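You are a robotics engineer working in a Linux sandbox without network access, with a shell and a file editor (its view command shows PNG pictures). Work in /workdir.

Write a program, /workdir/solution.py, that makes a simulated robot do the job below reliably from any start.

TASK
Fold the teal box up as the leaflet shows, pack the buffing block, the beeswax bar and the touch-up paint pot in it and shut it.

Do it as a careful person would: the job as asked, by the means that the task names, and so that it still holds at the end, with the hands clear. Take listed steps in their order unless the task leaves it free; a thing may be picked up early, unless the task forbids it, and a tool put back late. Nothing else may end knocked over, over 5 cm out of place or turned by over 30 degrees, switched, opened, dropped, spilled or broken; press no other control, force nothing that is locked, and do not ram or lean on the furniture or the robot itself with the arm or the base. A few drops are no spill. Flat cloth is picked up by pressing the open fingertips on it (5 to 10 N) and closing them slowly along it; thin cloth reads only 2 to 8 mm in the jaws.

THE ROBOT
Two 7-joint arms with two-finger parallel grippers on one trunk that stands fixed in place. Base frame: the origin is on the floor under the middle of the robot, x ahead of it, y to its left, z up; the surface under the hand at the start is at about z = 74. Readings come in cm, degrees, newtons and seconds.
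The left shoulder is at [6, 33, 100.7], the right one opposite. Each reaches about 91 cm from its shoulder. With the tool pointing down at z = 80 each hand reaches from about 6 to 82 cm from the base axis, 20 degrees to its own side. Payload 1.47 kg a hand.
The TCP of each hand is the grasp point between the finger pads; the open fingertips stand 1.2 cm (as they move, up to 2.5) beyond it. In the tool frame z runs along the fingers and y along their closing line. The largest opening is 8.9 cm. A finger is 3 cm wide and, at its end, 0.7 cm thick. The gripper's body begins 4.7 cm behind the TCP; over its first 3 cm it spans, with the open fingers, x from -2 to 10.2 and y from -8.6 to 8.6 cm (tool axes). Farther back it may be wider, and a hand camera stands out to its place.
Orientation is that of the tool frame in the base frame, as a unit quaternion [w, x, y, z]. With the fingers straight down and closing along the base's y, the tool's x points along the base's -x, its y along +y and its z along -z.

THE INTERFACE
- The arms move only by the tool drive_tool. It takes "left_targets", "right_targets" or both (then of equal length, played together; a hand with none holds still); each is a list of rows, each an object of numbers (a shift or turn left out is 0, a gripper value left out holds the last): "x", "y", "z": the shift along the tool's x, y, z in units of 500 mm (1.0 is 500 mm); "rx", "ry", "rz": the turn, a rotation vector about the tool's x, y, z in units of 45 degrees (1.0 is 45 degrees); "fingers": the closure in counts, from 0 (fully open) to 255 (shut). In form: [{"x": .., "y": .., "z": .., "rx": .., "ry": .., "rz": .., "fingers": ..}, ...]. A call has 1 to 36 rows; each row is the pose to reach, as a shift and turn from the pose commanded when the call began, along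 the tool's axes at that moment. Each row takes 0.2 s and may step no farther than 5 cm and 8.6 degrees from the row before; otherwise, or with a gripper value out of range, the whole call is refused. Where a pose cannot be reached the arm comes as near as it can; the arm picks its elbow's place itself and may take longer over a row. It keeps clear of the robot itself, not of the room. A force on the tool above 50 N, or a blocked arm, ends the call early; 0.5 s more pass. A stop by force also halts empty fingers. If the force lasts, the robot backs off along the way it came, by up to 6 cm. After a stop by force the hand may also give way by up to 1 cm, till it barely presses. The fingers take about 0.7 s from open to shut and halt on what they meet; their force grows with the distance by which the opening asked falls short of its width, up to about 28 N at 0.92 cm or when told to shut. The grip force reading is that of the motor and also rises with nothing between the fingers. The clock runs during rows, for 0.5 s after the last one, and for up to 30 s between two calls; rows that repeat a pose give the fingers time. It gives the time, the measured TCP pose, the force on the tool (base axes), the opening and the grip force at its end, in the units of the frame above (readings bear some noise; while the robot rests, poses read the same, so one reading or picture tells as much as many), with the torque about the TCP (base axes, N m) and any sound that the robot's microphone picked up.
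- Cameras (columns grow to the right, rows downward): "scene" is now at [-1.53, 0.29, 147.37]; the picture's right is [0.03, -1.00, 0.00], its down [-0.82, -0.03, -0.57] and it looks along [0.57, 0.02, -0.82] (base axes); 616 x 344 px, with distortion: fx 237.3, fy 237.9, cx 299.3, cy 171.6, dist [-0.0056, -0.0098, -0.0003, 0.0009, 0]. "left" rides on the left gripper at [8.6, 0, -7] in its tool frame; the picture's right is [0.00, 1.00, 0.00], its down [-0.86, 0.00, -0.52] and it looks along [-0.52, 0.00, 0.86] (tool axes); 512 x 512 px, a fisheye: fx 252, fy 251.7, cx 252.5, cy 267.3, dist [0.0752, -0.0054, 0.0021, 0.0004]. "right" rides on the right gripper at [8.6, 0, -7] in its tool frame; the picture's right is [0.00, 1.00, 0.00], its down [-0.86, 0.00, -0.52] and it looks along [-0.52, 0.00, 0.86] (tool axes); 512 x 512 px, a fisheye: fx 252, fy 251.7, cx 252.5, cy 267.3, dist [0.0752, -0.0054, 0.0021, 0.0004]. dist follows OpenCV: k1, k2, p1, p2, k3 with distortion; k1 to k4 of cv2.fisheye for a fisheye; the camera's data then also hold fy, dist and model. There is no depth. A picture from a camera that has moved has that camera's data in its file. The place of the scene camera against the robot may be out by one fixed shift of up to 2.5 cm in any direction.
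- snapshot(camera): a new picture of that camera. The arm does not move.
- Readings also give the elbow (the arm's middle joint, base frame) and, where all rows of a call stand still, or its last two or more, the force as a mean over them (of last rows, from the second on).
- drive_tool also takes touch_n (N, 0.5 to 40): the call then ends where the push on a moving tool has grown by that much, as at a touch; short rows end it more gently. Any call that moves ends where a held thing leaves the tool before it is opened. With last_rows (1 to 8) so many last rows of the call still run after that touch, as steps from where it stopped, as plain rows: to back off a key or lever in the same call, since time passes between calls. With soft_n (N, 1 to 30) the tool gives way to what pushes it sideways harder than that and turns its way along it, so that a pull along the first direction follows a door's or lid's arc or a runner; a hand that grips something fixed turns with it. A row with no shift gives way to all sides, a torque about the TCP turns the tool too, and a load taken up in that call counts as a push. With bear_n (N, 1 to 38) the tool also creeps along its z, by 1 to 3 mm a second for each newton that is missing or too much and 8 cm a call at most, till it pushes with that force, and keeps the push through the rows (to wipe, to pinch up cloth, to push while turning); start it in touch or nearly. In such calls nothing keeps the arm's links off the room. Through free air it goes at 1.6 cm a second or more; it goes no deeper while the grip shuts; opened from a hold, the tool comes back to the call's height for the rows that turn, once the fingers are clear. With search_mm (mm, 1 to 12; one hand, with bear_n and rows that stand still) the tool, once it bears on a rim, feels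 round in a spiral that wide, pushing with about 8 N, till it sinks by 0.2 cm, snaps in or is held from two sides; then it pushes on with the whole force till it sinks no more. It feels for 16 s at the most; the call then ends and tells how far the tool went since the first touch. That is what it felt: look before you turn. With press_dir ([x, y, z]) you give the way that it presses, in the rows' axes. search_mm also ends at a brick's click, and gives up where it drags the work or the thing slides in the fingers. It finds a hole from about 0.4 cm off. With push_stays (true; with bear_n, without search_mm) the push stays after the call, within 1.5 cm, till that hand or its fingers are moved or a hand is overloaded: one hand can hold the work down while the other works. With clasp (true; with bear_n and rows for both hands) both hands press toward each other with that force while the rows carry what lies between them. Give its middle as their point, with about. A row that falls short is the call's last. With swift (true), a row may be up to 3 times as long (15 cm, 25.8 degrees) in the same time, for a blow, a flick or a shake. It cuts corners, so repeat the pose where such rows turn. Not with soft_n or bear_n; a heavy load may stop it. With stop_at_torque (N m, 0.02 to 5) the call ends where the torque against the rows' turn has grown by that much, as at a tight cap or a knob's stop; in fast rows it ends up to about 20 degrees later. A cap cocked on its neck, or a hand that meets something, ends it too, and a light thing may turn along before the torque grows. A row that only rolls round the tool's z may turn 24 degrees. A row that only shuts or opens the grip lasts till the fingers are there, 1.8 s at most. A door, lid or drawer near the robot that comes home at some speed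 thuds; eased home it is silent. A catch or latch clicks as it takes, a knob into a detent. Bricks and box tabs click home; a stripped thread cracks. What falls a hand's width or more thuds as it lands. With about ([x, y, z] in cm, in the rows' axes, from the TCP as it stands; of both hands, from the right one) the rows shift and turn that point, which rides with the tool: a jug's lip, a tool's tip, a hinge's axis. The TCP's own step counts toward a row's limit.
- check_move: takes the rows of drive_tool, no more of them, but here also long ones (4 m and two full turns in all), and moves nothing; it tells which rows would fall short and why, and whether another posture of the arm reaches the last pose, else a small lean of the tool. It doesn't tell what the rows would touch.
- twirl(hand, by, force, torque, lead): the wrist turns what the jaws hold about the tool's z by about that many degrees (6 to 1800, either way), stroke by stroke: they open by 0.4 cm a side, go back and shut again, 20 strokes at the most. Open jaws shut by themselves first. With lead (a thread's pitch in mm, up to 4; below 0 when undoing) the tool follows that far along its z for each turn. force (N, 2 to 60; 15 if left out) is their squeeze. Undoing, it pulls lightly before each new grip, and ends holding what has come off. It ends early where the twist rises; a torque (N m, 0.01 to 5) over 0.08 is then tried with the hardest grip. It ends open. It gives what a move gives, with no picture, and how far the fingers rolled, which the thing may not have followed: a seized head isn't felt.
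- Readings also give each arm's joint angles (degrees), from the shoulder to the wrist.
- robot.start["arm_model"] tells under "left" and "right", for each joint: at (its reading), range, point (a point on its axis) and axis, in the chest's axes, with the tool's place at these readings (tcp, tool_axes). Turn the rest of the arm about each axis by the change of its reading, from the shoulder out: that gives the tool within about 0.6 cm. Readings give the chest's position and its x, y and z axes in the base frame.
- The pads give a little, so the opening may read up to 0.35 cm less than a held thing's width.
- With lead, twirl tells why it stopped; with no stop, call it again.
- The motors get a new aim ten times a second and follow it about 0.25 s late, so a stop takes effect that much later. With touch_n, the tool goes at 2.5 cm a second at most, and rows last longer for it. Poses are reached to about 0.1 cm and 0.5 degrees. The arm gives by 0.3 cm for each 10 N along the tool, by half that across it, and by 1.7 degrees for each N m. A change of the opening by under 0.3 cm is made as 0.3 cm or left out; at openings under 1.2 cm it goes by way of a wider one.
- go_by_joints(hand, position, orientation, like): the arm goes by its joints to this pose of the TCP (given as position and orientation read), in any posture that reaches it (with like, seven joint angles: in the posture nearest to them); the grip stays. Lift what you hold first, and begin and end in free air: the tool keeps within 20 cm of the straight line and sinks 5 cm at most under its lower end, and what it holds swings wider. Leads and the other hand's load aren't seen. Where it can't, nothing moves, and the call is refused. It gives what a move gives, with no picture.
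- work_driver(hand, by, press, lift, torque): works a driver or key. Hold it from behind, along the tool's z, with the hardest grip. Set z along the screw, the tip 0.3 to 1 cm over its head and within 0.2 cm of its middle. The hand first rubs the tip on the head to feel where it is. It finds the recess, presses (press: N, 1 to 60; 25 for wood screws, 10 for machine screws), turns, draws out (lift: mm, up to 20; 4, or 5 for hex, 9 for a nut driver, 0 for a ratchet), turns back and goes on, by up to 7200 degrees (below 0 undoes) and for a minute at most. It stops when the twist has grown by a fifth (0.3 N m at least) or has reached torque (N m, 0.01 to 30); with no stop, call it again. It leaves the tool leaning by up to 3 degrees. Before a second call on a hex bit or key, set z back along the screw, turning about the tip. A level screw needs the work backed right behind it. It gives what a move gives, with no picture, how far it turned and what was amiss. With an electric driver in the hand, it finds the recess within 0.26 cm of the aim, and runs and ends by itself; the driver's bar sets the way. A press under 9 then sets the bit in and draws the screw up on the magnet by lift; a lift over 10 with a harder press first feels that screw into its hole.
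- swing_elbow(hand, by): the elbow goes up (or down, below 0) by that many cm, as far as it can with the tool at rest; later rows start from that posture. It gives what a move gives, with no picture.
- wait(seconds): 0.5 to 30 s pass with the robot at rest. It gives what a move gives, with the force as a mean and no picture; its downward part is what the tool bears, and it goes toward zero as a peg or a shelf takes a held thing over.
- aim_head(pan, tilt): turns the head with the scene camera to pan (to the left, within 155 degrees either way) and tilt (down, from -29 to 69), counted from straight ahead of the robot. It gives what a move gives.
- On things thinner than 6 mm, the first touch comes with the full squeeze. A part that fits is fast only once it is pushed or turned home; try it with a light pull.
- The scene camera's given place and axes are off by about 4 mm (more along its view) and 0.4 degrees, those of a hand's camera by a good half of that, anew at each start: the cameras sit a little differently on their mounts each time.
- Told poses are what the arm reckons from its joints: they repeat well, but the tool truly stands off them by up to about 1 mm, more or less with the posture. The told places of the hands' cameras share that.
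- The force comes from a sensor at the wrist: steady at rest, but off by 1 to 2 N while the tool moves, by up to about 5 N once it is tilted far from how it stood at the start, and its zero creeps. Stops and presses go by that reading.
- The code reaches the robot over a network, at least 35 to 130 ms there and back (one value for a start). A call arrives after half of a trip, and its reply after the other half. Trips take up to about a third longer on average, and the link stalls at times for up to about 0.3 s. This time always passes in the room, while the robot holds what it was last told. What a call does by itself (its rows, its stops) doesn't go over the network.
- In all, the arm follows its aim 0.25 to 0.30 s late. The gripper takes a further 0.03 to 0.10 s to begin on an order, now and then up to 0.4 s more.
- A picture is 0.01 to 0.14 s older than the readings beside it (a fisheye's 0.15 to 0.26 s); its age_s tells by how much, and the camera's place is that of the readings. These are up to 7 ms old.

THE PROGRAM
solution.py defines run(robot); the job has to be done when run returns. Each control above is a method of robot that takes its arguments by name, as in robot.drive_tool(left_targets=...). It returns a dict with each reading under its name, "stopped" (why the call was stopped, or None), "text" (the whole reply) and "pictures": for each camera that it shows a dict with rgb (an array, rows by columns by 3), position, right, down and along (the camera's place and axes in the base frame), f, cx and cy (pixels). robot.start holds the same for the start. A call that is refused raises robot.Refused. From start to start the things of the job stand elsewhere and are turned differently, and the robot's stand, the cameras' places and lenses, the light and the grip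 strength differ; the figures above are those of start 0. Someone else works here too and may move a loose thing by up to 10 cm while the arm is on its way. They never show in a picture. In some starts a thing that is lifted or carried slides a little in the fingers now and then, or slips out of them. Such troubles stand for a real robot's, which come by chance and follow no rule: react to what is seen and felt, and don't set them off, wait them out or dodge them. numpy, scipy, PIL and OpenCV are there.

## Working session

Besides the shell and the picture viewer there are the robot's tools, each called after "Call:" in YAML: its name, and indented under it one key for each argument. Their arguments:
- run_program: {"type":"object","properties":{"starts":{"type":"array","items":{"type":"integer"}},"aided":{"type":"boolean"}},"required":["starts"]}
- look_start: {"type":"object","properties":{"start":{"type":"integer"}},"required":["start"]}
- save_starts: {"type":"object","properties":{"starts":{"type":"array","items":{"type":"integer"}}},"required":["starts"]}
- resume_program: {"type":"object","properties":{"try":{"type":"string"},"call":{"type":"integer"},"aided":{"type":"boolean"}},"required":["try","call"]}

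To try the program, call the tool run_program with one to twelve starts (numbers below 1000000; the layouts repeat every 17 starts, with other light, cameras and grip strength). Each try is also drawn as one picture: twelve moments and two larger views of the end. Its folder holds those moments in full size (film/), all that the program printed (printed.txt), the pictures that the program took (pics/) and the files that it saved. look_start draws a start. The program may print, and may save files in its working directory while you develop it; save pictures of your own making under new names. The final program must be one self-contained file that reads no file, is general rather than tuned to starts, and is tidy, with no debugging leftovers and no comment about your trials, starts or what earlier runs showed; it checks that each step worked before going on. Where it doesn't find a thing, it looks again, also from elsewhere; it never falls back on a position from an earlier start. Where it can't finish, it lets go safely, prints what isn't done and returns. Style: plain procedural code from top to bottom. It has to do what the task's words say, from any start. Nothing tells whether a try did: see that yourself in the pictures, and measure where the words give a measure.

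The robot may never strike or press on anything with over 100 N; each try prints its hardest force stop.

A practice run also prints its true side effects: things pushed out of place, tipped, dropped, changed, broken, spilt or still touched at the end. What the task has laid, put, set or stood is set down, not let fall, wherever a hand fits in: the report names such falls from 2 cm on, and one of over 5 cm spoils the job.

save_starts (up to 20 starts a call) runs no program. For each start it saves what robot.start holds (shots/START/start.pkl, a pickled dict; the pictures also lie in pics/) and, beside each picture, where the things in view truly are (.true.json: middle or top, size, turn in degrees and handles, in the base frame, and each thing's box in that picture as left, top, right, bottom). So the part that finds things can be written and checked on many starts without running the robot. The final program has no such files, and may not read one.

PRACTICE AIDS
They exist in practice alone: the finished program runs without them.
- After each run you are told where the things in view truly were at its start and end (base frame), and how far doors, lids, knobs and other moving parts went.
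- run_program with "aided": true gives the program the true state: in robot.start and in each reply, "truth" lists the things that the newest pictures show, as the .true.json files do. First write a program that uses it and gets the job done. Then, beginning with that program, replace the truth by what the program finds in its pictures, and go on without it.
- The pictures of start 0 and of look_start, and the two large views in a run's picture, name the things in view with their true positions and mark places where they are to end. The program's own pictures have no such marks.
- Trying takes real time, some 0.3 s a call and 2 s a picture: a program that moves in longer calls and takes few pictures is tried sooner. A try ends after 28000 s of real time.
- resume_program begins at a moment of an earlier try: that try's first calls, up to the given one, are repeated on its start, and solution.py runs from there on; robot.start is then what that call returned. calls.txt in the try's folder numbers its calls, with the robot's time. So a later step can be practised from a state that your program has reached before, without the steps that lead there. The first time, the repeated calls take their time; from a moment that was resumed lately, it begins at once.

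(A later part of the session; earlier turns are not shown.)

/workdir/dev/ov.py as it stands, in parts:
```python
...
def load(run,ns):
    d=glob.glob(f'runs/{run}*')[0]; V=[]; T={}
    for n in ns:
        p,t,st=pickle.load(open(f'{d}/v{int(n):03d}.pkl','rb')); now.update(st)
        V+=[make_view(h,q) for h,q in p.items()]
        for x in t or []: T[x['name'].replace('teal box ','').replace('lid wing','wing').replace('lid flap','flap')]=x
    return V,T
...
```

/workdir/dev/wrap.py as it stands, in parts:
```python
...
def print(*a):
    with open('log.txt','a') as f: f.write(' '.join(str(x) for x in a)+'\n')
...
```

View /tmp/verify120.png

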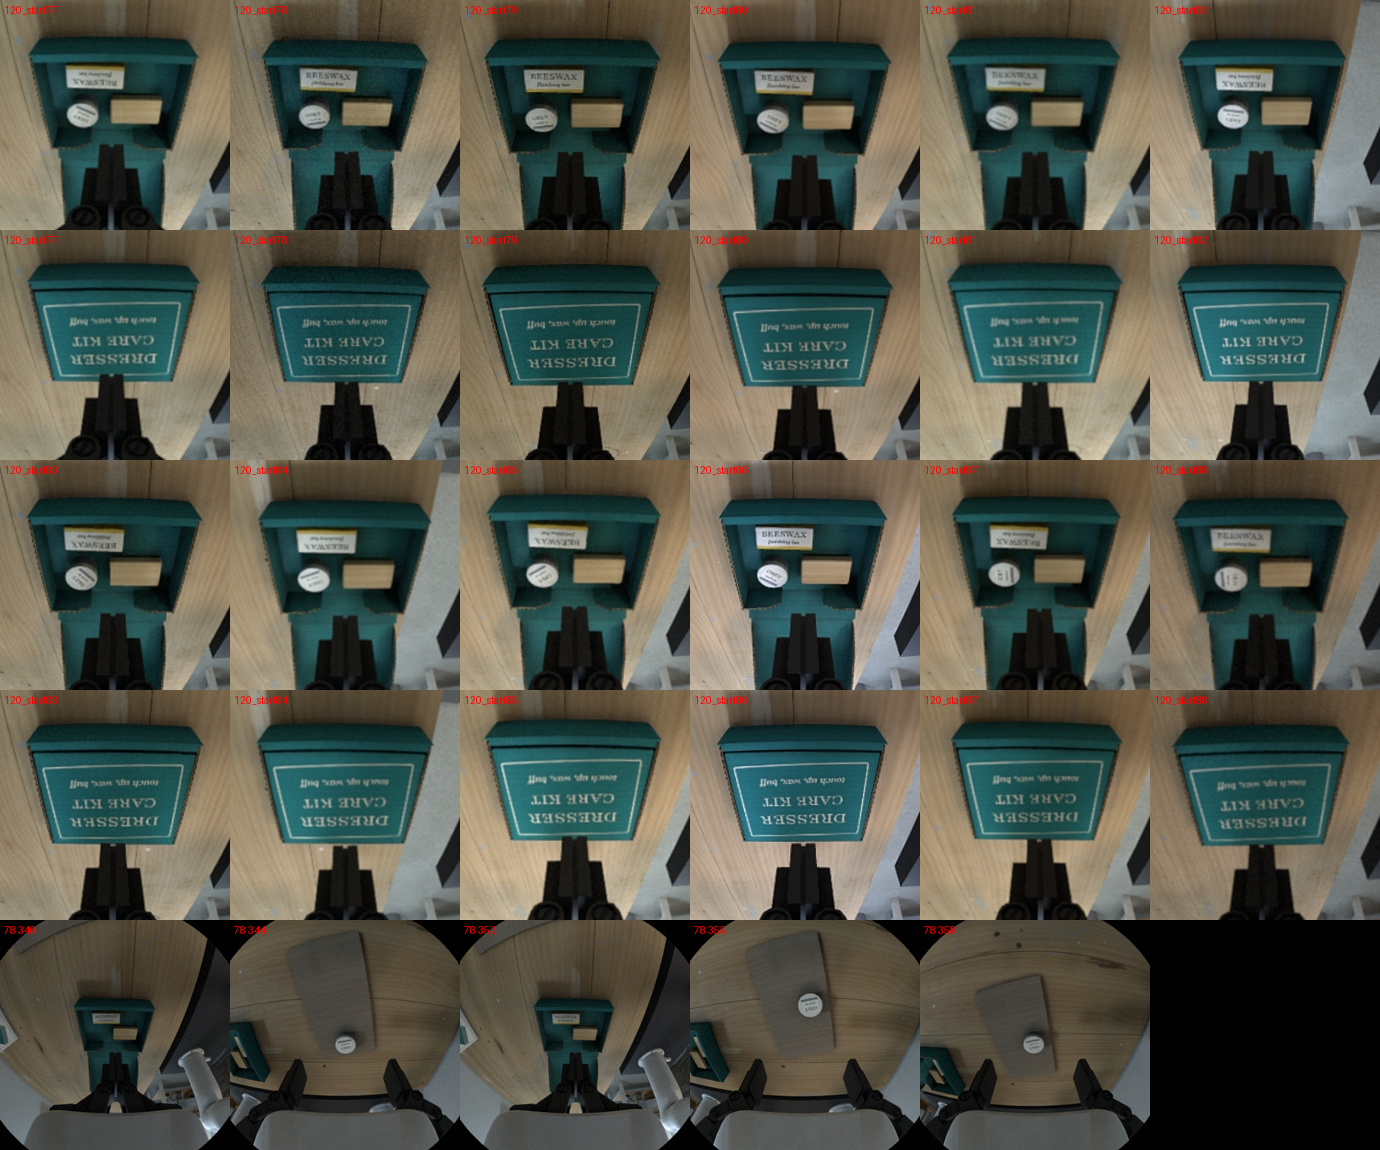

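Call:
run_program:
  starts: [89,90,91,92,93]

```text
start 89: the program ran to its end; ended at 712 s after 331 calls; force stops 0; side effects: none; picture: runs/121_start89/film.png
truly, at the start (base frame, cm): teal box middle [40.1, 15.8, 74.1], turned -82.0 degrees; buffing block middle [58.3, -22.8, 75.9], turned 28.0 degrees; teal box inside top [40.3, 15.8, 74.3], turned -82.0 degrees; beeswax bar middle [53.9, -16.0, 75.9], turned 39.0 degrees; touch-up paint pot middle [49.6, -9.3, 76.1], turned 33.0 degrees; small goods board middle [53.9, -16.0, 74.4], turned 33.0 degrees; teal box back wall middle [49.9, 17.2, 74.1], turned to -0.0 degrees (shut 90.0, open 0.0); teal box right side middle [41.7, 4.8, 74.1], turned to 0.0 degrees (shut 90.0, open 0.0); teal box right back ear middle [51.4, 6.2, 74.1], turned to 0.0 degrees (shut 90.0, open 0.0); teal box front wall middle [30.4, 14.4, 74.1], turned to -0.0 degrees (shut 90.0, open 0.0); teal box right front ear middle [31.8, 3.4, 74.1], turned to -0.0 degrees (shut 90.0, open 0.0); teal box lid middle [59.1, 18.5, 74.1], turned to 0.0 degrees (shut 90.0, open 0.0); teal box left side middle [38.6, 26.7, 74.1], turned to 0.0 degrees (shut 90.0, open 0.0); teal box right lid wing middle [60.8, 8.6, 74.1], turned to 0.0 degrees (shut 90.0, open 0.0); teal box left back ear middle [48.3, 28.1, 74.1], turned to 0.0 degrees (shut 90.0, open 0.0); teal box wall top middle [27.7, 14.0, 74.1], turned to -0.0 degrees (shut 90.0, open 0.0)
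truly, at the end (base frame, cm): teal box wall top middle [40.0, 9.9, 79.0], turned to 82.9 degrees (shut 90.0, open 0.0); teal box lid middle [40.1, 17.8, 78.9], turned to 92.7 degrees (shut 90.0, open 0.0); teal box lid flap middle [40.0, 10.8, 76.9], turned to 86.9 degrees (shut 90.0, open 0.0); teal box inner wall middle [40.0, 10.3, 76.7], turned to 96.1 degrees (shut 90.0, open 0.0); teal box front wall middle [40.0, 9.6, 76.6], turned to 89.4 degrees (shut 90.0, open 0.0); teal box right side middle [48.7, 17.0, 76.6], turned to 90.7 degrees (shut 90.0, open 0.0); teal box left side middle [31.5, 17.1, 76.6], turned to 90.9 degrees (shut 90.0, open 0.0); teal box back wall middle [40.1, 24.6, 76.6], turned to 87.4 degrees (shut 90.0, open 0.0); small goods board middle [53.9, -16.0, 74.4], turned 33.0 degrees
truly, parts that move: teal box back wall turns from 90 (shut) to 0 (open) degrees: -0 at the start, -0.2 to 90.6 on the way, 87.4 at the end; teal box right side turns from 90 (shut) to 0 (open) degrees: 0 at the start, 0 to 151.5 on the way, 90.7 at the end; teal box right back ear turns from 90 (shut) to 0 (open) degrees: 0 at the start, -47.9 to 172 on the way, 89.5 at the end; teal box front wall turns from 90 (shut) to 0 (open) degrees: -0 at the start, -0 to 90.6 on the way, 89.4 at the end; teal box right front ear turns from 90 (shut) to 0 (open) degrees: -0 at the start, -48 to 169.8 on the way, 89.6 at the end; teal box lid turns from 90 (shut) to 0 (open) degrees: 0 at the start, -16 to 92.7 on the way, 92.7 at the end; teal box left side turns from 90 (shut) to 0 (open) degrees: 0 at the start, 0 to 151.6 on the way, 90.9 at the end; teal box right lid wing turns from 90 (shut) to 0 (open) degrees: 0 at the start, 0 to 172 on the way, 102.8 at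 the end
The box is folded, packed and shut.

start 90: the program ran to its end; ended at 681 s after 320 calls; force stops 0; side effects: none; picture: runs/121_start90/film.png
truly, at the start (base frame, cm): teal box middle [51.9, 8.9, 74.1], turned -82.0 degrees; buffing block middle [55.2, -26.8, 75.9], turned -26.0 degrees; teal box inside top [52.0, 8.9, 74.3], turned -82.0 degrees; beeswax bar middle [58.0, -19.3, 75.9], turned -15.0 degrees; touch-up paint pot middle [60.8, -11.8, 76.1], turned -21.0 degrees; teal box front wall middle [42.1, 7.5, 74.1], turned to -0.0 degrees (shut 90.0, open 0.0); teal box left front ear middle [40.4, 18.4, 74.1], turned to -0.0 degrees (shut 90.0, open 0.0); teal box wall top middle [39.4, 7.1, 74.1], turned to -0.0 degrees (shut 90.0, open 0.0); teal box left side middle [50.3, 19.8, 74.1], turned to 0.0 degrees (shut 90.0, open 0.0); teal box inner wall middle [36.7, 6.7, 74.1], turned to 0.0 degrees (shut 90.0, open 0.0); teal box right front ear middle [43.5, -3.5, 74.1], turned to -0.0 degrees (shut 90.0, open 0.0); teal box back wall middle [61.6, 10.2, 74.1], turned to -0.0 degrees (shut 90.0, open 0.0); teal box right side middle [53.4, -2.1, 74.1], turned to 0.0 degrees (shut 90.0, open 0.0); teal box left back ear middle [60.0, 21.1, 74.1], turned to 0.0 degrees (shut 90.0, open 0.0); small goods board middle [58.0, -19.3, 74.4], turned -21.0 degrees; teal box right back ear middle [63.1, -0.7, 74.1], turned to 0.0 degrees (shut 90.0, open 0.0)
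truly, at the end (base frame, cm): teal box wall top middle [40.3, 8.4, 79.0], turned to 83.4 degrees (shut 90.0, open 0.0); teal box lid middle [40.5, 16.2, 78.8], turned to 93.5 degrees (shut 90.0, open 0.0); teal box lid flap middle [40.4, 9.2, 76.7], turned to 86.2 degrees (shut 90.0, open 0.0); teal box inner wall middle [40.4, 8.8, 76.7], turned to 95.7 degrees (shut 90.0, open 0.0); teal box front wall middle [40.3, 8.1, 76.6], turned to 89.4 degrees (shut 90.0, open 0.0); teal box left lid wing middle [32.4, 16.1, 77.0], turned to 92.5 degrees (shut 90.0, open 0.0); teal box left side middle [31.8, 15.6, 76.6], turned to 90.7 degrees (shut 90.0, open 0.0); teal box right side middle [49.1, 15.4, 76.6], turned to 90.6 degrees (shut 90.0, open 0.0); teal box back wall middle [40.6, 23.0, 76.6], turned to 87.5 degrees (shut 90.0, open 0.0); small goods board middle [58.0, -19.3, 74.4], turned -21.0 degrees
truly, parts that move: teal box front wall turns from 90 (shut) to 0 (open) degrees: -0 at the start, -0 to 90.5 on the way, 89.4 at the end; teal box left front ear turns from 90 (shut) to 0 (open) degrees: -0 at the start, -46.8 to 170.1 on the way, 89.6 at the end; teal box wall top turns from 90 (shut) to 0 (open) degrees: -0 at the start, -0.1 to 98.7 on the way, 83.4 at the end; teal box left side turns from 90 (shut) to 0 (open) degrees: 0 at the start, 0 to 151.2 on the way, 90.7 at the end; teal box inner wall turns from 90 (shut) to 0 (open) degrees: 0 at the start, -0.5 to 110.2 on the way, 95.7 at the end; teal box right front ear turns from 90 (shut) to 0 (open) degrees: -0 at the start, -46 to 170.2 on the way, 89.6 at the end; teal box back wall turns from 90 (shut) to 0 (open) degrees: -0 at the start, -0.2 to 90.5 on the way, 87.5 at the end; teal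 box right side turns from 90 (shut) to 0 (open) degrees: 0 at the start, 0 to 150.9 on the way, 90.6 at the end
The box is folded, packed and shut.

start 91: the program ran to its end; ended at 790 s after 352 calls; force stops 1, the hardest at 50 N; side effects: none; picture: runs/121_start91/film.png
truly, at the start (base frame, cm): teal box middle [46.0, 11.5, 74.1], turned -83.0 degrees; buffing block middle [47.4, -20.7, 75.9], turned 70.0 degrees; teal box inside top [46.1, 11.6, 74.3], turned -83.0 degrees; beeswax bar middle [39.6, -18.7, 75.9], turned 81.0 degrees; touch-up paint pot middle [31.9, -16.7, 76.1], turned 75.0 degrees; small goods board middle [39.6, -18.7, 74.4], turned 75.0 degrees; teal box front wall middle [36.2, 10.3, 74.1], turned to -0.0 degrees (shut 90.0, open 0.0); teal box left side middle [44.6, 22.5, 74.1], turned to 0.0 degrees (shut 90.0, open 0.0); teal box wall top middle [33.5, 10.0, 74.1], turned to -0.0 degrees (shut 90.0, open 0.0); teal box back wall middle [55.7, 12.8, 74.1], turned to -0.0 degrees (shut 90.0, open 0.0); teal box right front ear middle [37.4, -0.7, 74.1], turned to -0.0 degrees (shut 90.0, open 0.0); teal box left front ear middle [34.7, 21.3, 74.1], turned to -0.0 degrees (shut 90.0, open 0.0); teal box right side middle [47.3, 0.6, 74.1], turned to 0.0 degrees (shut 90.0, open 0.0); teal box inner wall middle [30.8, 9.6, 74.1], turned to 0.0 degrees (shut 90.0, open 0.0); teal box left back ear middle [54.3, 23.7, 74.1], turned to 0.0 degrees (shut 90.0, open 0.0); teal box right back ear middle [57.0, 1.8, 74.1], turned to 0.0 degrees (shut 90.0, open 0.0)
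truly, at the end (base frame, cm): teal box wall top middle [39.9, 8.4, 79.0], turned to 85.8 degrees (shut 90.0, open 0.0); teal box lid middle [39.9, 16.2, 78.8], turned to 93.4 degrees (shut 90.0, open 0.0); teal box lid flap middle [39.9, 9.3, 76.8], turned to 86.3 degrees (shut 90.0, open 0.0); teal box inner wall middle [39.9, 8.8, 76.6], turned to 93.3 degrees (shut 90.0, open 0.0); teal box front wall middle [39.9, 8.1, 76.6], turned to 89.4 degrees (shut 90.0, open 0.0); teal box left side middle [31.3, 15.6, 76.6], turned to 91.1 degrees (shut 90.0, open 0.0); teal box right side middle [48.6, 15.5, 76.6], turned to 89.9 degrees (shut 90.0, open 0.0); teal box back wall middle [39.9, 23.1, 76.6], turned to 87.5 degrees (shut 90.0, open 0.0); small goods board middle [39.6, -18.7, 74.4], turned 75.0 degrees
truly, parts that move: teal box front wall turns from 90 (shut) to 0 (open) degrees: -0 at the start, -0 to 90.6 on the way, 89.4 at the end; teal box left side turns from 90 (shut) to 0 (open) degrees: 0 at the start, 0 to 151.9 on the way, 91.1 at the end; teal box wall top turns from 90 (shut) to 0 (open) degrees: -0 at the start, -0 to 98.5 on the way, 85.8 at the end; teal box back wall turns from 90 (shut) to 0 (open) degrees: -0 at the start, -0.2 to 90.6 on the way, 87.5 at the end; teal box right front ear turns from 90 (shut) to 0 (open) degrees: -0 at the start, -38 to 170 on the way, 89.6 at the end; teal box left front ear turns from 90 (shut) to 0 (open) degrees: -0 at the start, -49.6 to 169.1 on the way, 89.6 at the end; teal box right side turns from 90 (shut) to 0 (open) degrees: 0 at the start, 0 to 148.9 on the way, 89.9 at the end; teal box inner wall turns from 90 (shut) to 0 (open) degrees: 0 at the start, -1.5 to 110.2 on the way, 93.3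 at the end
folding the left ears: a hand met something
packing the buffing block: it is not between the fingers
The box is folded, packed and shut.

start 92: the program ran to its end; ended at 816 s after 366 calls; force stops 0; side effects: none; picture: runs/121_start92/film.png
truly, at the start (base frame, cm): teal box middle [46.7, 4.6, 74.1], turned 87.0 degrees; buffing block middle [31.2, -17.7, 75.9], turned -140.0 degrees; teal box inside top [46.5, 4.6, 74.3], turned 87.0 degrees; beeswax bar middle [36.8, -23.4, 75.9], turned -129.0 degrees; touch-up paint pot middle [42.4, -29.1, 76.1], turned -135.0 degrees; teal box right side middle [47.3, 15.7, 74.1], turned to 0.0 degrees (shut 90.0, open 0.0); teal box right back ear middle [37.6, 16.2, 74.1], turned to 0.0 degrees (shut 90.0, open 0.0); teal box back wall middle [36.8, 5.2, 74.1], turned to -0.0 degrees (shut 90.0, open 0.0); teal box right front ear middle [57.3, 15.0, 74.1], turned to -0.0 degrees (shut 90.0, open 0.0); teal box front wall middle [56.5, 4.0, 74.1], turned to -0.0 degrees (shut 90.0, open 0.0); teal box wall top middle [59.2, 3.9, 74.1], turned to -0.0 degrees (shut 90.0, open 0.0); teal box right lid wing middle [27.9, 15.8, 74.1], turned to 0.0 degrees (shut 90.0, open 0.0); teal box lid middle [27.6, 5.7, 74.1], turned to -0.0 degrees (shut 90.0, open 0.0); teal box left side middle [46.0, -6.4, 74.1], turned to 0.0 degrees (shut 90.0, open 0.0); teal box inner wall middle [61.9, 3.7, 74.1], turned to 0.0 degrees (shut 90.0, open 0.0); teal box left back ear middle [36.2, -5.8, 74.1], turned to 0.0 degrees (shut 90.0, open 0.0)
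truly, at the end (base frame, cm): teal box inside top [39.8, 15.5, 74.3], turned 0.0 degrees; teal box wall top middle [39.8, 8.2, 79.0], turned to 84.3 degrees (shut 90.0, open 0.0); teal box lid middle [39.8, 16.0, 78.8], turned to 93.9 degrees (shut 90.0, open 0.0); teal box inner wall middle [39.8, 8.6, 76.7], turned to 94.8 degrees (shut 90.0, open 0.0); teal box lid flap middle [39.8, 9.0, 76.6], turned to 85.8 degrees (shut 90.0, open 0.0); teal box front wall middle [39.8, 7.9, 76.6], turned to 89.4 degrees (shut 90.0, open 0.0); teal box left lid wing middle [31.7, 15.8, 77.0], turned to 93.4 degrees (shut 90.0, open 0.0); teal box left side middle [31.1, 15.3, 76.6], turned to 89.5 degrees (shut 90.0, open 0.0); teal box right side middle [48.5, 15.3, 76.6], turned to 90.4 degrees (shut 90.0, open 0.0); teal box back wall middle [39.8, 22.8, 76.6], turned to 87.5 degrees (shut 90.0, open 0.0); small goods board middle [36.8, -23.4, 74.4], turned -135.0 degrees
truly, parts that move: teal box right side turns from 90 (shut) to 0 (open) degrees: 0 at the start, -0.1 to 150.7 on the way, 90.4 at the end; teal box right back ear turns from 90 (shut) to 0 (open) degrees: 0 at the start, -45.2 to 172 on the way, 89.4 at the end; teal box back wall turns from 90 (shut) to 0 (open) degrees: -0 at the start, -0.3 to 90.6 on the way, 87.5 at the end; teal box right front ear turns from 90 (shut) to 0 (open) degrees: -0 at the start, -45.2 to 170.3 on the way, 89.6 at the end; teal box front wall turns from 90 (shut) to 0 (open) degrees: -0 at the start, -0.1 to 90.5 on the way, 89.4 at the end; teal box wall top turns from 90 (shut) to 0 (open) degrees: -0 at the start, -0 to 98.4 on the way, 84.3 at the end; teal box right lid wing turns from 90 (shut) to 0 (open) degrees: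 0 at the start, 0 to 172 on the way, 102.5 at the end; teal box lid turns from 90 (shut) to 0 (open) degrees: -0 at the start, -7.5 to 93.9 on the way, 93.9 at the end
The box is folded, packed and shut.

start 93: the program ran to its end; ended at 729 s after 328 calls; force stops 0; side effects: none; picture: runs/121_start93/film.png
truly, at the start (base frame, cm): teal box middle [49.1, 13.9, 74.1], turned 24.0 degrees; buffing block middle [29.2, -27.9, 75.9], turned -76.0 degrees; teal box inside top [49.1, 14.1, 74.3], turned 24.0 degrees; beeswax bar middle [36.7, -25.3, 75.9], turned -65.0 degrees; touch-up paint pot middle [44.3, -22.6, 76.1], turned -71.0 degrees; teal box left side middle [39.0, 9.5, 74.1], turned to 0.0 degrees (shut 90.0, open 0.0); teal box front wall middle [53.1, 4.9, 74.1], turned to -0.0 degrees (shut 90.0, open 0.0); teal box left front ear middle [43.0, 0.3, 74.1], turned to -0.0 degrees (shut 90.0, open 0.0); teal box wall top middle [54.2, 2.4, 74.1], turned to -0.0 degrees (shut 90.0, open 0.0); teal box back wall middle [45.2, 22.9, 74.1], turned to -0.0 degrees (shut 90.0, open 0.0); teal box left back ear middle [35.1, 18.4, 74.1], turned to 0.0 degrees (shut 90.0, open 0.0); teal box inner wall middle [55.3, 0.0, 74.1], turned to 0.0 degrees (shut 90.0, open 0.0); small goods board middle [36.7, -25.3, 74.4], turned -71.0 degrees; teal box right side middle [59.3, 18.4, 74.1], turned to 0.0 degrees (shut 90.0, open 0.0); teal box right front ear middle [63.3, 9.2, 74.1], turned to -0.0 degrees (shut 90.0, open 0.0); teal box right back ear middle [55.3, 27.3, 74.1], turned to 0.0 degrees (shut 90.0, open 0.0)
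truly, at the end (base frame, cm): teal box wall top middle [39.8, 8.8, 79.0], turned to 86.2 degrees (shut 90.0, open 0.0); teal box lid middle [39.8, 16.6, 78.8], turned to 93.4 degrees (shut 90.0, open 0.0); teal box lid flap middle [39.8, 9.6, 76.8], turned to 86.3 degrees (shut 90.0, open 0.0); teal box inner wall middle [39.8, 9.2, 76.6], turned to 92.9 degrees (shut 90.0, open 0.0); teal box front wall middle [39.8, 8.5, 76.6], turned to 89.4 degrees (shut 90.0, open 0.0); teal box left lid wing middle [31.7, 16.3, 77.0], turned to 94.2 degrees (shut 90.0, open 0.0); teal box left side middle [31.2, 15.8, 76.6], turned to 91.0 degrees (shut 90.0, open 0.0); teal box right side middle [48.4, 16.0, 76.6], turned to 91.3 degrees (shut 90.0, open 0.0); teal box back wall middle [39.7, 23.4, 76.6], turned to 87.5 degrees (shut 90.0, open 0.0); small goods board middle [36.7, -25.3, 74.4], turned -71.0 degrees
truly, parts that move: teal box left side turns from 90 (shut) to 0 (open) degrees: 0 at the start, -0.1 to 151.9 on the way, 91 at the end; teal box front wall turns from 90 (shut) to 0 (open) degrees: -0 at the start, -0 to 90.5 on the way, 89.4 at the end; teal box left front ear turns from 90 (shut) to 0 (open) degrees: -0 at the start, -49.4 to 167.7 on the way, 89.6 at the end; teal box wall top turns from 90 (shut) to 0 (open) degrees: -0 at the start, -0 to 99 on the way, 86.2 at the end; teal box back wall turns from 90 (shut) to 0 (open) degrees: -0 at the start, -0.5 to 90.6 on the way, 87.5 at the end; teal box left back ear turns from 90 (shut) to 0 (open) degrees: 0 at the start, -49.4 to 172 on the way, 89.5 at the end; teal box inner wall turns from 90 (shut) to 0 (open) degrees: 0 at the start, 0 to 109 on the way, 92.9 at the end; teal box right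 side turns from 90 (shut) to 0 (open) degrees: 0 at the start, -0.1 to 152.2 on the way, 91.3 at the end
The box is folded, packed and shut.
```

```bash
cd /workdir && cmp solution.py dev/solution_120.py && echo same && python3 - <<'EOF'
import glob
from PIL import Image, ImageDraw
runs=sorted(glob.glob('runs/121_start*')); W=230
out=Image.new('RGB',(W*5,W*2))
for k,r in enumerate(runs):
    for j,f in enumerate(sorted(glob.glob(r+'/pics/*_right.png'))[-2:]):
        im=Image.open(f).convert('RGB').crop((130,130,380,380)).resize((W,W)).point(lambda v:min(255,v*1.4))
        ImageDraw.Draw(im).text((4,4),r[5:],fill=(255,0,0)); out.paste(im,(W*k,W*j))
out.save('/tmp/verify121.png')
EOF
```

```text
same
```

View /tmp/verify121.png

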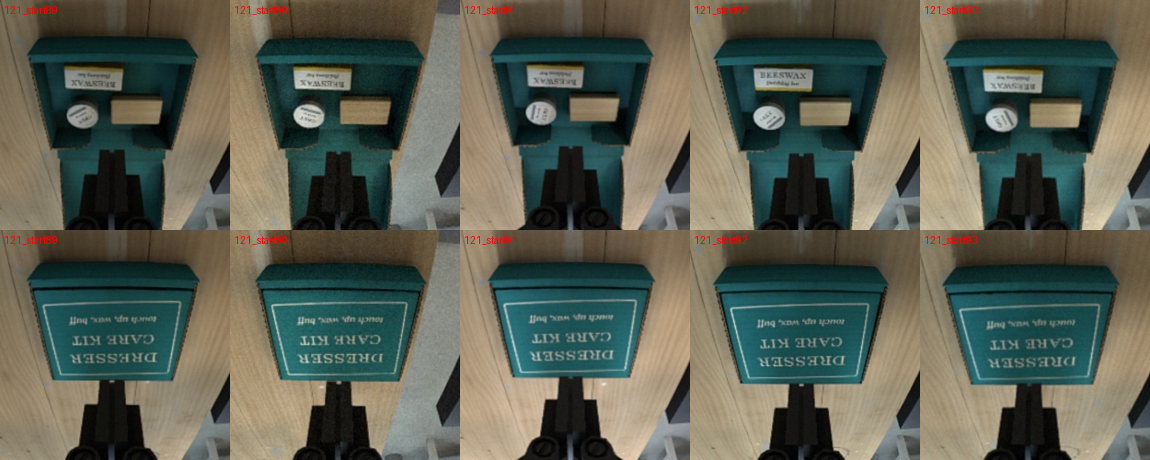

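```bash
cd /workdir; grep -n -i -B3 -A2 "stop\|force" runs/121_start91/calls.txt | cut -c1-160 | head -12; sed -n '78,100p' runs/121_start91/calls.txt | tr '\n' ';' | cut -c1-700; echo; python3 - <<'EOF'
import glob, json
for f in sorted(glob.glob('/workdir/runs/121_start91/pics/*_right.json'))[-11:]:
    print(f[-14:-5], json.load(open(f))['position'])
EOF
```

```text
78 212.6 s drive_tool;79 214.7 s drive_tool;80 216.3 s drive_tool;81 217.6 s drive_tool;82 218.8 s wait;83 218.9 s snapshot;84 219.0 s snapshot;85 221.2 s drive_tool;86 222.7 s drive_tool;87 223.8 s drive_tool;88 224.6 s drive_tool;89 225.5 s drive_tool;90 227.3 s drive_tool;91 233.0 s drive_tool;92 236.1 s drive_tool;93 238.5 s drive_tool;94 244.8 s drive_tool;95 248.0 s drive_tool;96 251.1 s drive_tool;97 253.6 s drive_tool;98 255.6 s drive_tool;99 256.8 s wait;100 256.9 s snapshot;

300_right [59.95, -20.7, 96.36]
308_right [39.68, -1.72, 100.83]
312_right [60.01, -20.65, 96.23]
324_right [39.85, -1.74, 100.88]
327_right [52.32, 2.17, 96.32]
340_right [39.93, -1.71, 100.77]
343_right [52.32, -18.51, 96.27]
356_right [39.77, -1.62, 100.89]
359_right [44.76, -16.71, 96.24]
372_right [39.85, -1.84, 100.86]
396_right [39.86, -1.74, 100.69]
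```

```bash
cd /workdir && cat > solution.py <<'EOF'
def run(robot):
    s = robot.start
    print(s.get('stopped'), '|', [l for l in s['text'].split('\n') if 'stop' in l or 'force' in l or 'position' in l])
    for t in s.get('truth') or []:
        if 'left' in t['name'] or t['name'] == 'teal box':
            print(t['name'], t.get('centre'), t.get('now'), t.get('yaw'))
    for camera in ('scene', 'left'):
        robot.snapshot(camera=camera)
EOF
```

```text
(no output)
```

Call:
resume_program:
  try: "runs/121_start91"
  call: 96
  aided: true

```text
start 91: the program ran to its end; ended at 251 s after 2 calls; force stops 1, the hardest at 50 N; side effects: care box is still touched; picture: runs/122_start91/film.png
truly, at the start (base frame, cm): teal box middle [46.0, 11.5, 74.1], turned -83.0 degrees; buffing block middle [47.4, -20.7, 75.9], turned 70.0 degrees; teal box inside top [46.1, 11.6, 74.3], turned -83.0 degrees; beeswax bar middle [39.6, -18.7, 75.9], turned 81.0 degrees; touch-up paint pot middle [31.9, -16.7, 76.1], turned 75.0 degrees; small goods board middle [39.6, -18.7, 74.4], turned 75.0 degrees; teal box front wall middle [36.2, 10.3, 74.1], turned to -0.0 degrees (shut 90.0, open 0.0); teal box left side middle [44.6, 22.5, 74.1], turned to 0.0 degrees (shut 90.0, open 0.0); teal box wall top middle [33.5, 10.0, 74.1], turned to -0.0 degrees (shut 90.0, open 0.0); teal box back wall middle [55.7, 12.8, 74.1], turned to -0.0 degrees (shut 90.0, open 0.0); teal box right front ear middle [37.4, -0.7, 74.1], turned to -0.0 degrees (shut 90.0, open 0.0); teal box left front ear middle [34.7, 21.3, 74.1], turned to -0.0 degrees (shut 90.0, open 0.0); teal box right side middle [47.3, 0.6, 74.1], turned to 0.0 degrees (shut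 90.0, open 0.0); teal box inner wall middle [30.8, 9.6, 74.1], turned to 0.0 degrees (shut 90.0, open 0.0); teal box left back ear middle [54.3, 23.7, 74.1], turned to 0.0 degrees (shut 90.0, open 0.0); teal box right back ear middle [57.0, 1.8, 74.1], turned to 0.0 degrees (shut 90.0, open 0.0)
truly, at the end (base frame, cm): teal box middle [44.1, 15.4, 74.1], turned -83.0 degrees; buffing block middle [47.4, -20.7, 75.9], turned 70.0 degrees; teal box inside top [44.3, 15.4, 74.3], turned -83.0 degrees; beeswax bar middle [39.6, -18.7, 75.9], turned 81.0 degrees; touch-up paint pot middle [31.9, -16.7, 76.1], turned 75.0 degrees; teal box left side middle [43.1, 23.9, 76.6], turned to 91.5 degrees (shut 90.0, open 0.0); teal box right side middle [45.2, 6.8, 76.6], turned to 89.6 degrees (shut 90.0, open 0.0); teal box left front ear middle [36.6, 20.2, 76.5], turned to 92.1 degrees (shut 90.0, open 0.0); teal box left back ear middle [50.4, 22.0, 76.5], turned to 91.5 degrees (shut 90.0, open 0.0); teal box right back ear middle [51.8, 10.3, 76.6], turned to 91.6 degrees (shut 90.0, open 0.0); teal box right front ear middle [37.8, 8.8, 76.6], turned to 90.0 degrees (shut 90.0, open 0.0); teal box back wall middle [53.9, 16.5, 74.1], turned to 0.1 degrees (shut 90.0, open 0.0); teal box front wall middle [34.4, 14.2, 74.2], turned to 0.0 degrees (shut 90.0, open 0.0); teal box wall top middle [31.7, 13.9, 74.2], turned to -0.0 degrees (shut 90.0, open 0.0); teal box inner wall middle [29.0, 13.6, 74.2], turned to -0.0 degrees (shut 90.0, open 0.0); teal box lid middle [63.1, 17.6, 74.2], turned to -0.1 degrees (shut 90.0, open 0.0)
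truly, parts that move: teal box front wall turns from 90 (shut) to 0 (open) degrees: -0 at the start, -0 to -0 on the way, 0 at the end; teal box left side turns from 90 (shut) to 0 (open) degrees: 0 at the start, 0 to 151.9 on the way, 91.5 at the end; teal box wall top turns from 90 (shut) to 0 (open) degrees: -0 at the start, -0 to -0 on the way, -0 at the end; teal box back wall turns from 90 (shut) to 0 (open) degrees: -0 at the start, -0 to 0.2 on the way, 0.1 at the end; teal box right front ear turns from 90 (shut) to 0 (open) degrees: -0 at the start, -38 to 170 on the way, 90 at the end; teal box left front ear turns from 90 (shut) to 0 (open) degrees: -0 at the start, -49.6 to 169.1 on the way, 92.1 at the end; teal box right side turns from 90 (shut) to 0 (open) degrees: 0 at the start, 0 to 148.9 on the way, 89.6 at the end; teal box inner wall turns from 90 (shut) to 0 (open) degrees: 0 at the start, 0 to 0 on the way, -0 at the end
None | ['left_position: [43.66, 19.79, 76.94]', 'left_wrist_force: [-2.1, 4.1, 28.5]', 'left_gripper_force: 22.1', 'right_position: [45.56, 3.08, 78.78]', 'right_wrist_force: [0.2, 0.1, 0.1]', 'right_gripper_force: 22.7', 'chest position: [-0.05, -0.0, 100.68]', 'stops so far: 1, the hardest at 50 N']
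teal box [44.1, 15.4, 74.1] None -83.0
teal box left side [43.1, 23.9, 76.6] 91.5 None
teal box left front ear [36.6, 20.2, 76.5] 92.1 None
teal box left back ear [50.4, 22.0, 76.5] 91.5 None
```

```bash
cd /workdir && cp dev/solution_120.py solution.py && cmp solution.py runs/121_start91/solution.py && echo restored && d=$(ls -d runs/*/ | sort -V | tail -1) && python3 - "$d" <<'EOF'
import sys, glob
from PIL import Image
d=sys.argv[1]
fs=[sorted(glob.glob(d+'pics/*_scene.png'))[-1], sorted(glob.glob(d+'pics/*_left.png'))[-1],'runs/121_start91/pics/300_right.png','runs/121_start91/pics/312_right.png']
out=Image.new('RGB',(616+344*3,344)); x=0
for f in fs:
    im=Image.open(f).convert('RGB'); im=im if im.width==616 else im.resize((344,344)); out.paste(im,(x,0)); x+=im.width
out.save('/tmp/s91.png')
EOF
```

```text
restored
```

View /tmp/s91.png

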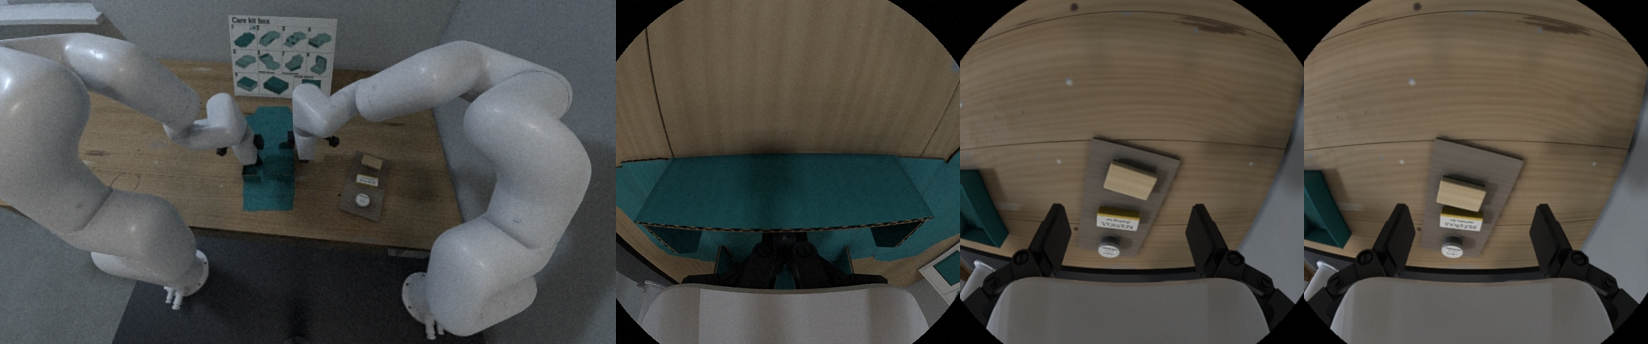

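```bash
cd /workdir && sed -n '58,82p' runs/121_start91/calls.txt | tr '\n' ';'; echo; sed -n '58,80p' runs/112_start74/calls.txt | tr '\n' ';'; echo; cmp solution.py runs/121_start91/solution.py && echo final-in-place
```

```text
58 136.9 s drive_tool;59 138.8 s drive_tool;60 143.3 s drive_tool;61 173.9 s wait;62 176.8 s drive_tool;63 178.5 s drive_tool;64 179.9 s drive_tool;65 181.1 s wait;66 181.2 s snapshot;67 181.3 s snapshot;68 183.5 s drive_tool;69 185.0 s drive_tool;70 186.2 s drive_tool;71 187.2 s drive_tool;72 188.0 s drive_tool;73 190.9 s drive_tool;74 197.6 s drive_tool;75 200.7 s drive_tool;76 203.1 s drive_tool;77 209.4 s drive_tool;78 212.6 s drive_tool;79 214.7 s drive_tool;80 216.3 s drive_tool;81 217.6 s drive_tool;82 218.8 s wait;
58 137.4 s drive_tool;59 139.4 s drive_tool;60 141.2 s drive_tool;61 145.6 s drive_tool;62 176.2 s wait;63 179.1 s drive_tool;64 180.9 s drive_tool;65 182.3 s drive_tool;66 183.4 s wait;67 183.5 s snapshot;68 183.7 s snapshot;69 185.8 s drive_tool;70 187.3 s drive_tool;71 188.5 s drive_tool;72 189.6 s drive_tool;73 190.4 s drive_tool;74 193.2 s drive_tool;75 199.2 s drive_tool;76 202.3 s drive_tool;77 204.6 s drive_tool;78 210.9 s drive_tool;79 213.9 s drive_tool;80 216.2 s drive_tool;
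final-in-place
```

```bash
cd /workdir && cat > solution.py <<'EOF'
def run(robot):
    s = robot.start
    print(s.get('stopped'), '|', [l for l in s['text'].split('\n') if 'stop' in l or 'wrist_force' in l or 't_position' in l])
    robot.snapshot(camera='scene')
EOF
```

```text
(no output)
```

Call:
resume_program:
  try: "runs/121_start91"
  call: 79

```text
start 91: the program ran to its end; ended at 215 s after 1 calls; force stops 1, the hardest at 50 N; side effects: care box is still touched; picture: runs/123_start91/film.png
truly, at the start (base frame, cm): teal box middle [46.0, 11.5, 74.1], turned -83.0 degrees; buffing block middle [47.4, -20.7, 75.9], turned 70.0 degrees; teal box inside top [46.1, 11.6, 74.3], turned -83.0 degrees; beeswax bar middle [39.6, -18.7, 75.9], turned 81.0 degrees; touch-up paint pot middle [31.9, -16.7, 76.1], turned 75.0 degrees; small goods board middle [39.6, -18.7, 74.4], turned 75.0 degrees; teal box front wall middle [36.2, 10.3, 74.1], turned to -0.0 degrees (shut 90.0, open 0.0); teal box left side middle [44.6, 22.5, 74.1], turned to 0.0 degrees (shut 90.0, open 0.0); teal box wall top middle [33.5, 10.0, 74.1], turned to -0.0 degrees (shut 90.0, open 0.0); teal box back wall middle [55.7, 12.8, 74.1], turned to -0.0 degrees (shut 90.0, open 0.0); teal box right front ear middle [37.4, -0.7, 74.1], turned to -0.0 degrees (shut 90.0, open 0.0); teal box left front ear middle [34.7, 21.3, 74.1], turned to -0.0 degrees (shut 90.0, open 0.0); teal box right side middle [47.3, 0.6, 74.1], turned to 0.0 degrees (shut 90.0, open 0.0); teal box inner wall middle [30.8, 9.6, 74.1], turned to 0.0 degrees (shut 90.0, open 0.0); teal box left back ear middle [54.3, 23.7, 74.1], turned to 0.0 degrees (shut 90.0, open 0.0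); teal box right back ear middle [57.0, 1.8, 74.1], turned to 0.0 degrees (shut 90.0, open 0.0)
truly, at the end (base frame, cm): teal box middle [44.0, 15.5, 74.1], turned -83.0 degrees; buffing block middle [47.4, -20.7, 75.9], turned 70.0 degrees; teal box inside top [44.2, 15.5, 74.3], turned -83.0 degrees; beeswax bar middle [39.6, -18.7, 75.9], turned 81.0 degrees; touch-up paint pot middle [31.9, -16.7, 76.1], turned 75.0 degrees; teal box left side middle [43.0, 24.0, 76.6], turned to 91.5 degrees (shut 90.0, open 0.0); teal box right side middle [45.1, 6.8, 76.6], turned to 88.8 degrees (shut 90.0, open 0.0); teal box left front ear middle [36.4, 20.3, 76.5], turned to 92.2 degrees (shut 90.0, open 0.0); teal box left back ear middle [50.3, 22.1, 76.5], turned to 91.5 degrees (shut 90.0, open 0.0); teal box back wall middle [53.8, 16.6, 74.1], turned to 0.0 degrees (shut 90.0, open 0.0); teal box right back ear middle [54.7, 7.1, 76.5], turned to -19.8 degrees (shut 90.0, open 0.0); teal box front wall middle [34.3, 14.3, 74.2], turned to 0.0 degrees (shut 90.0, open 0.0); teal box right front ear middle [35.4, 4.7, 76.5], turned to -19.8 degrees (shut 90.0, open 0.0); teal box wall top middle [31.5, 14.0, 74.2], turned to -0.0 degrees (shut 90.0, open 0.0); teal box inner wall middle [28.9, 13.7, 74.2], turned to -0.0 degrees (shut 90.0, open 0.0); teal box lid middle [63.0, 17.7, 74.2], turned to -0.0 degrees (shut 90.0, open 0.0)
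truly, parts that move: teal box front wall turns from 90 (shut) to 0 (open) degrees: -0 at the start, -0 to -0 on the way, 0 at the end; teal box left side turns from 90 (shut) to 0 (open) degrees: 0 at the start, 0 to 151.9 on the way, 91.5 at the end; teal box wall top turns from 90 (shut) to 0 (open) degrees: -0 at the start, -0 to -0 on the way, -0 at the end; teal box back wall turns from 90 (shut) to 0 (open) degrees: -0 at the start, -0 to 0.2 on the way, 0 at the end; teal box right front ear turns from 90 (shut) to 0 (open) degrees: -0 at the start, -38 to -0 on the way, -19.8 at the end; teal box left front ear turns from 90 (shut) to 0 (open) degrees: -0 at the start, -49.6 to 169.1 on the way, 92.2 at the end; teal box right side turns from 90 (shut) to 0 (open) degrees: 0 at the start, 0 to 148.9 on the way, 88.8 at the end; teal box inner wall turns from 90 (shut) to 0 (open) degrees: 0 at the start, 0 to 0 on the way, -0 at the end
stopped in row 8 (right hand): the force on the tool passed its limit at 50 N (the readings are from after the stop); the commanded pose is now the measured one | ['left_position: [42.75, 25.63, 79.02]', 'left_wrist_force: [-0.1, 0.0, -0.3]', 'right_position: [44.51, 11.38, 76.98]', 'right_wrist_force: [-1.0, -0.5, 2.0]', 'stops so far: 1, the hardest at 50 N', 'stopped in row 8 (right hand): the force on the tool passed its limit at 50 N (the readings are from after the stop); the commanded pose is now the measured one']
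```

```bash
cd /workdir && cp dev/solution_120.py solution.py && cmp solution.py runs/121_start91/solution.py && cmp solution.py runs/120_start77/solution.py && echo restored; d=$(ls -d runs/*/ | sort -V | tail -1); cp $(ls $d/pics/*_scene.png | tail -1) /tmp/s91b.png
```

```text
restored
```

View /tmp/s91b.png

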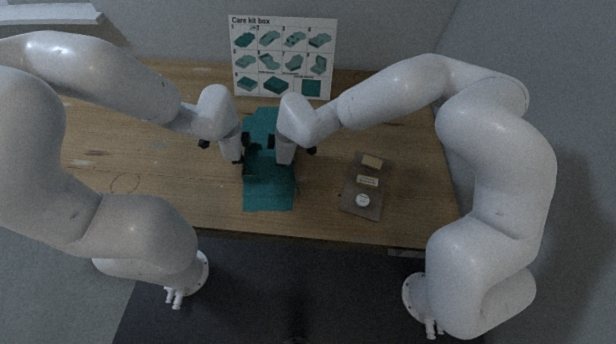

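```bash
cd /workdir && cmp solution.py runs/121_start91/solution.py && cmp solution.py dev/solution_120.py && echo "same as tested" && python3 -m py_compile solution.py && echo compiles && wc -l solution.py && grep -nE "open\(|pickle|truth|np\.load|imread|imwrite|\.save\(" solution.py || echo "no file reads/writes or truth use"
```

```text
same as tested
compiles
1220 solution.py
no file reads/writes or truth use
```

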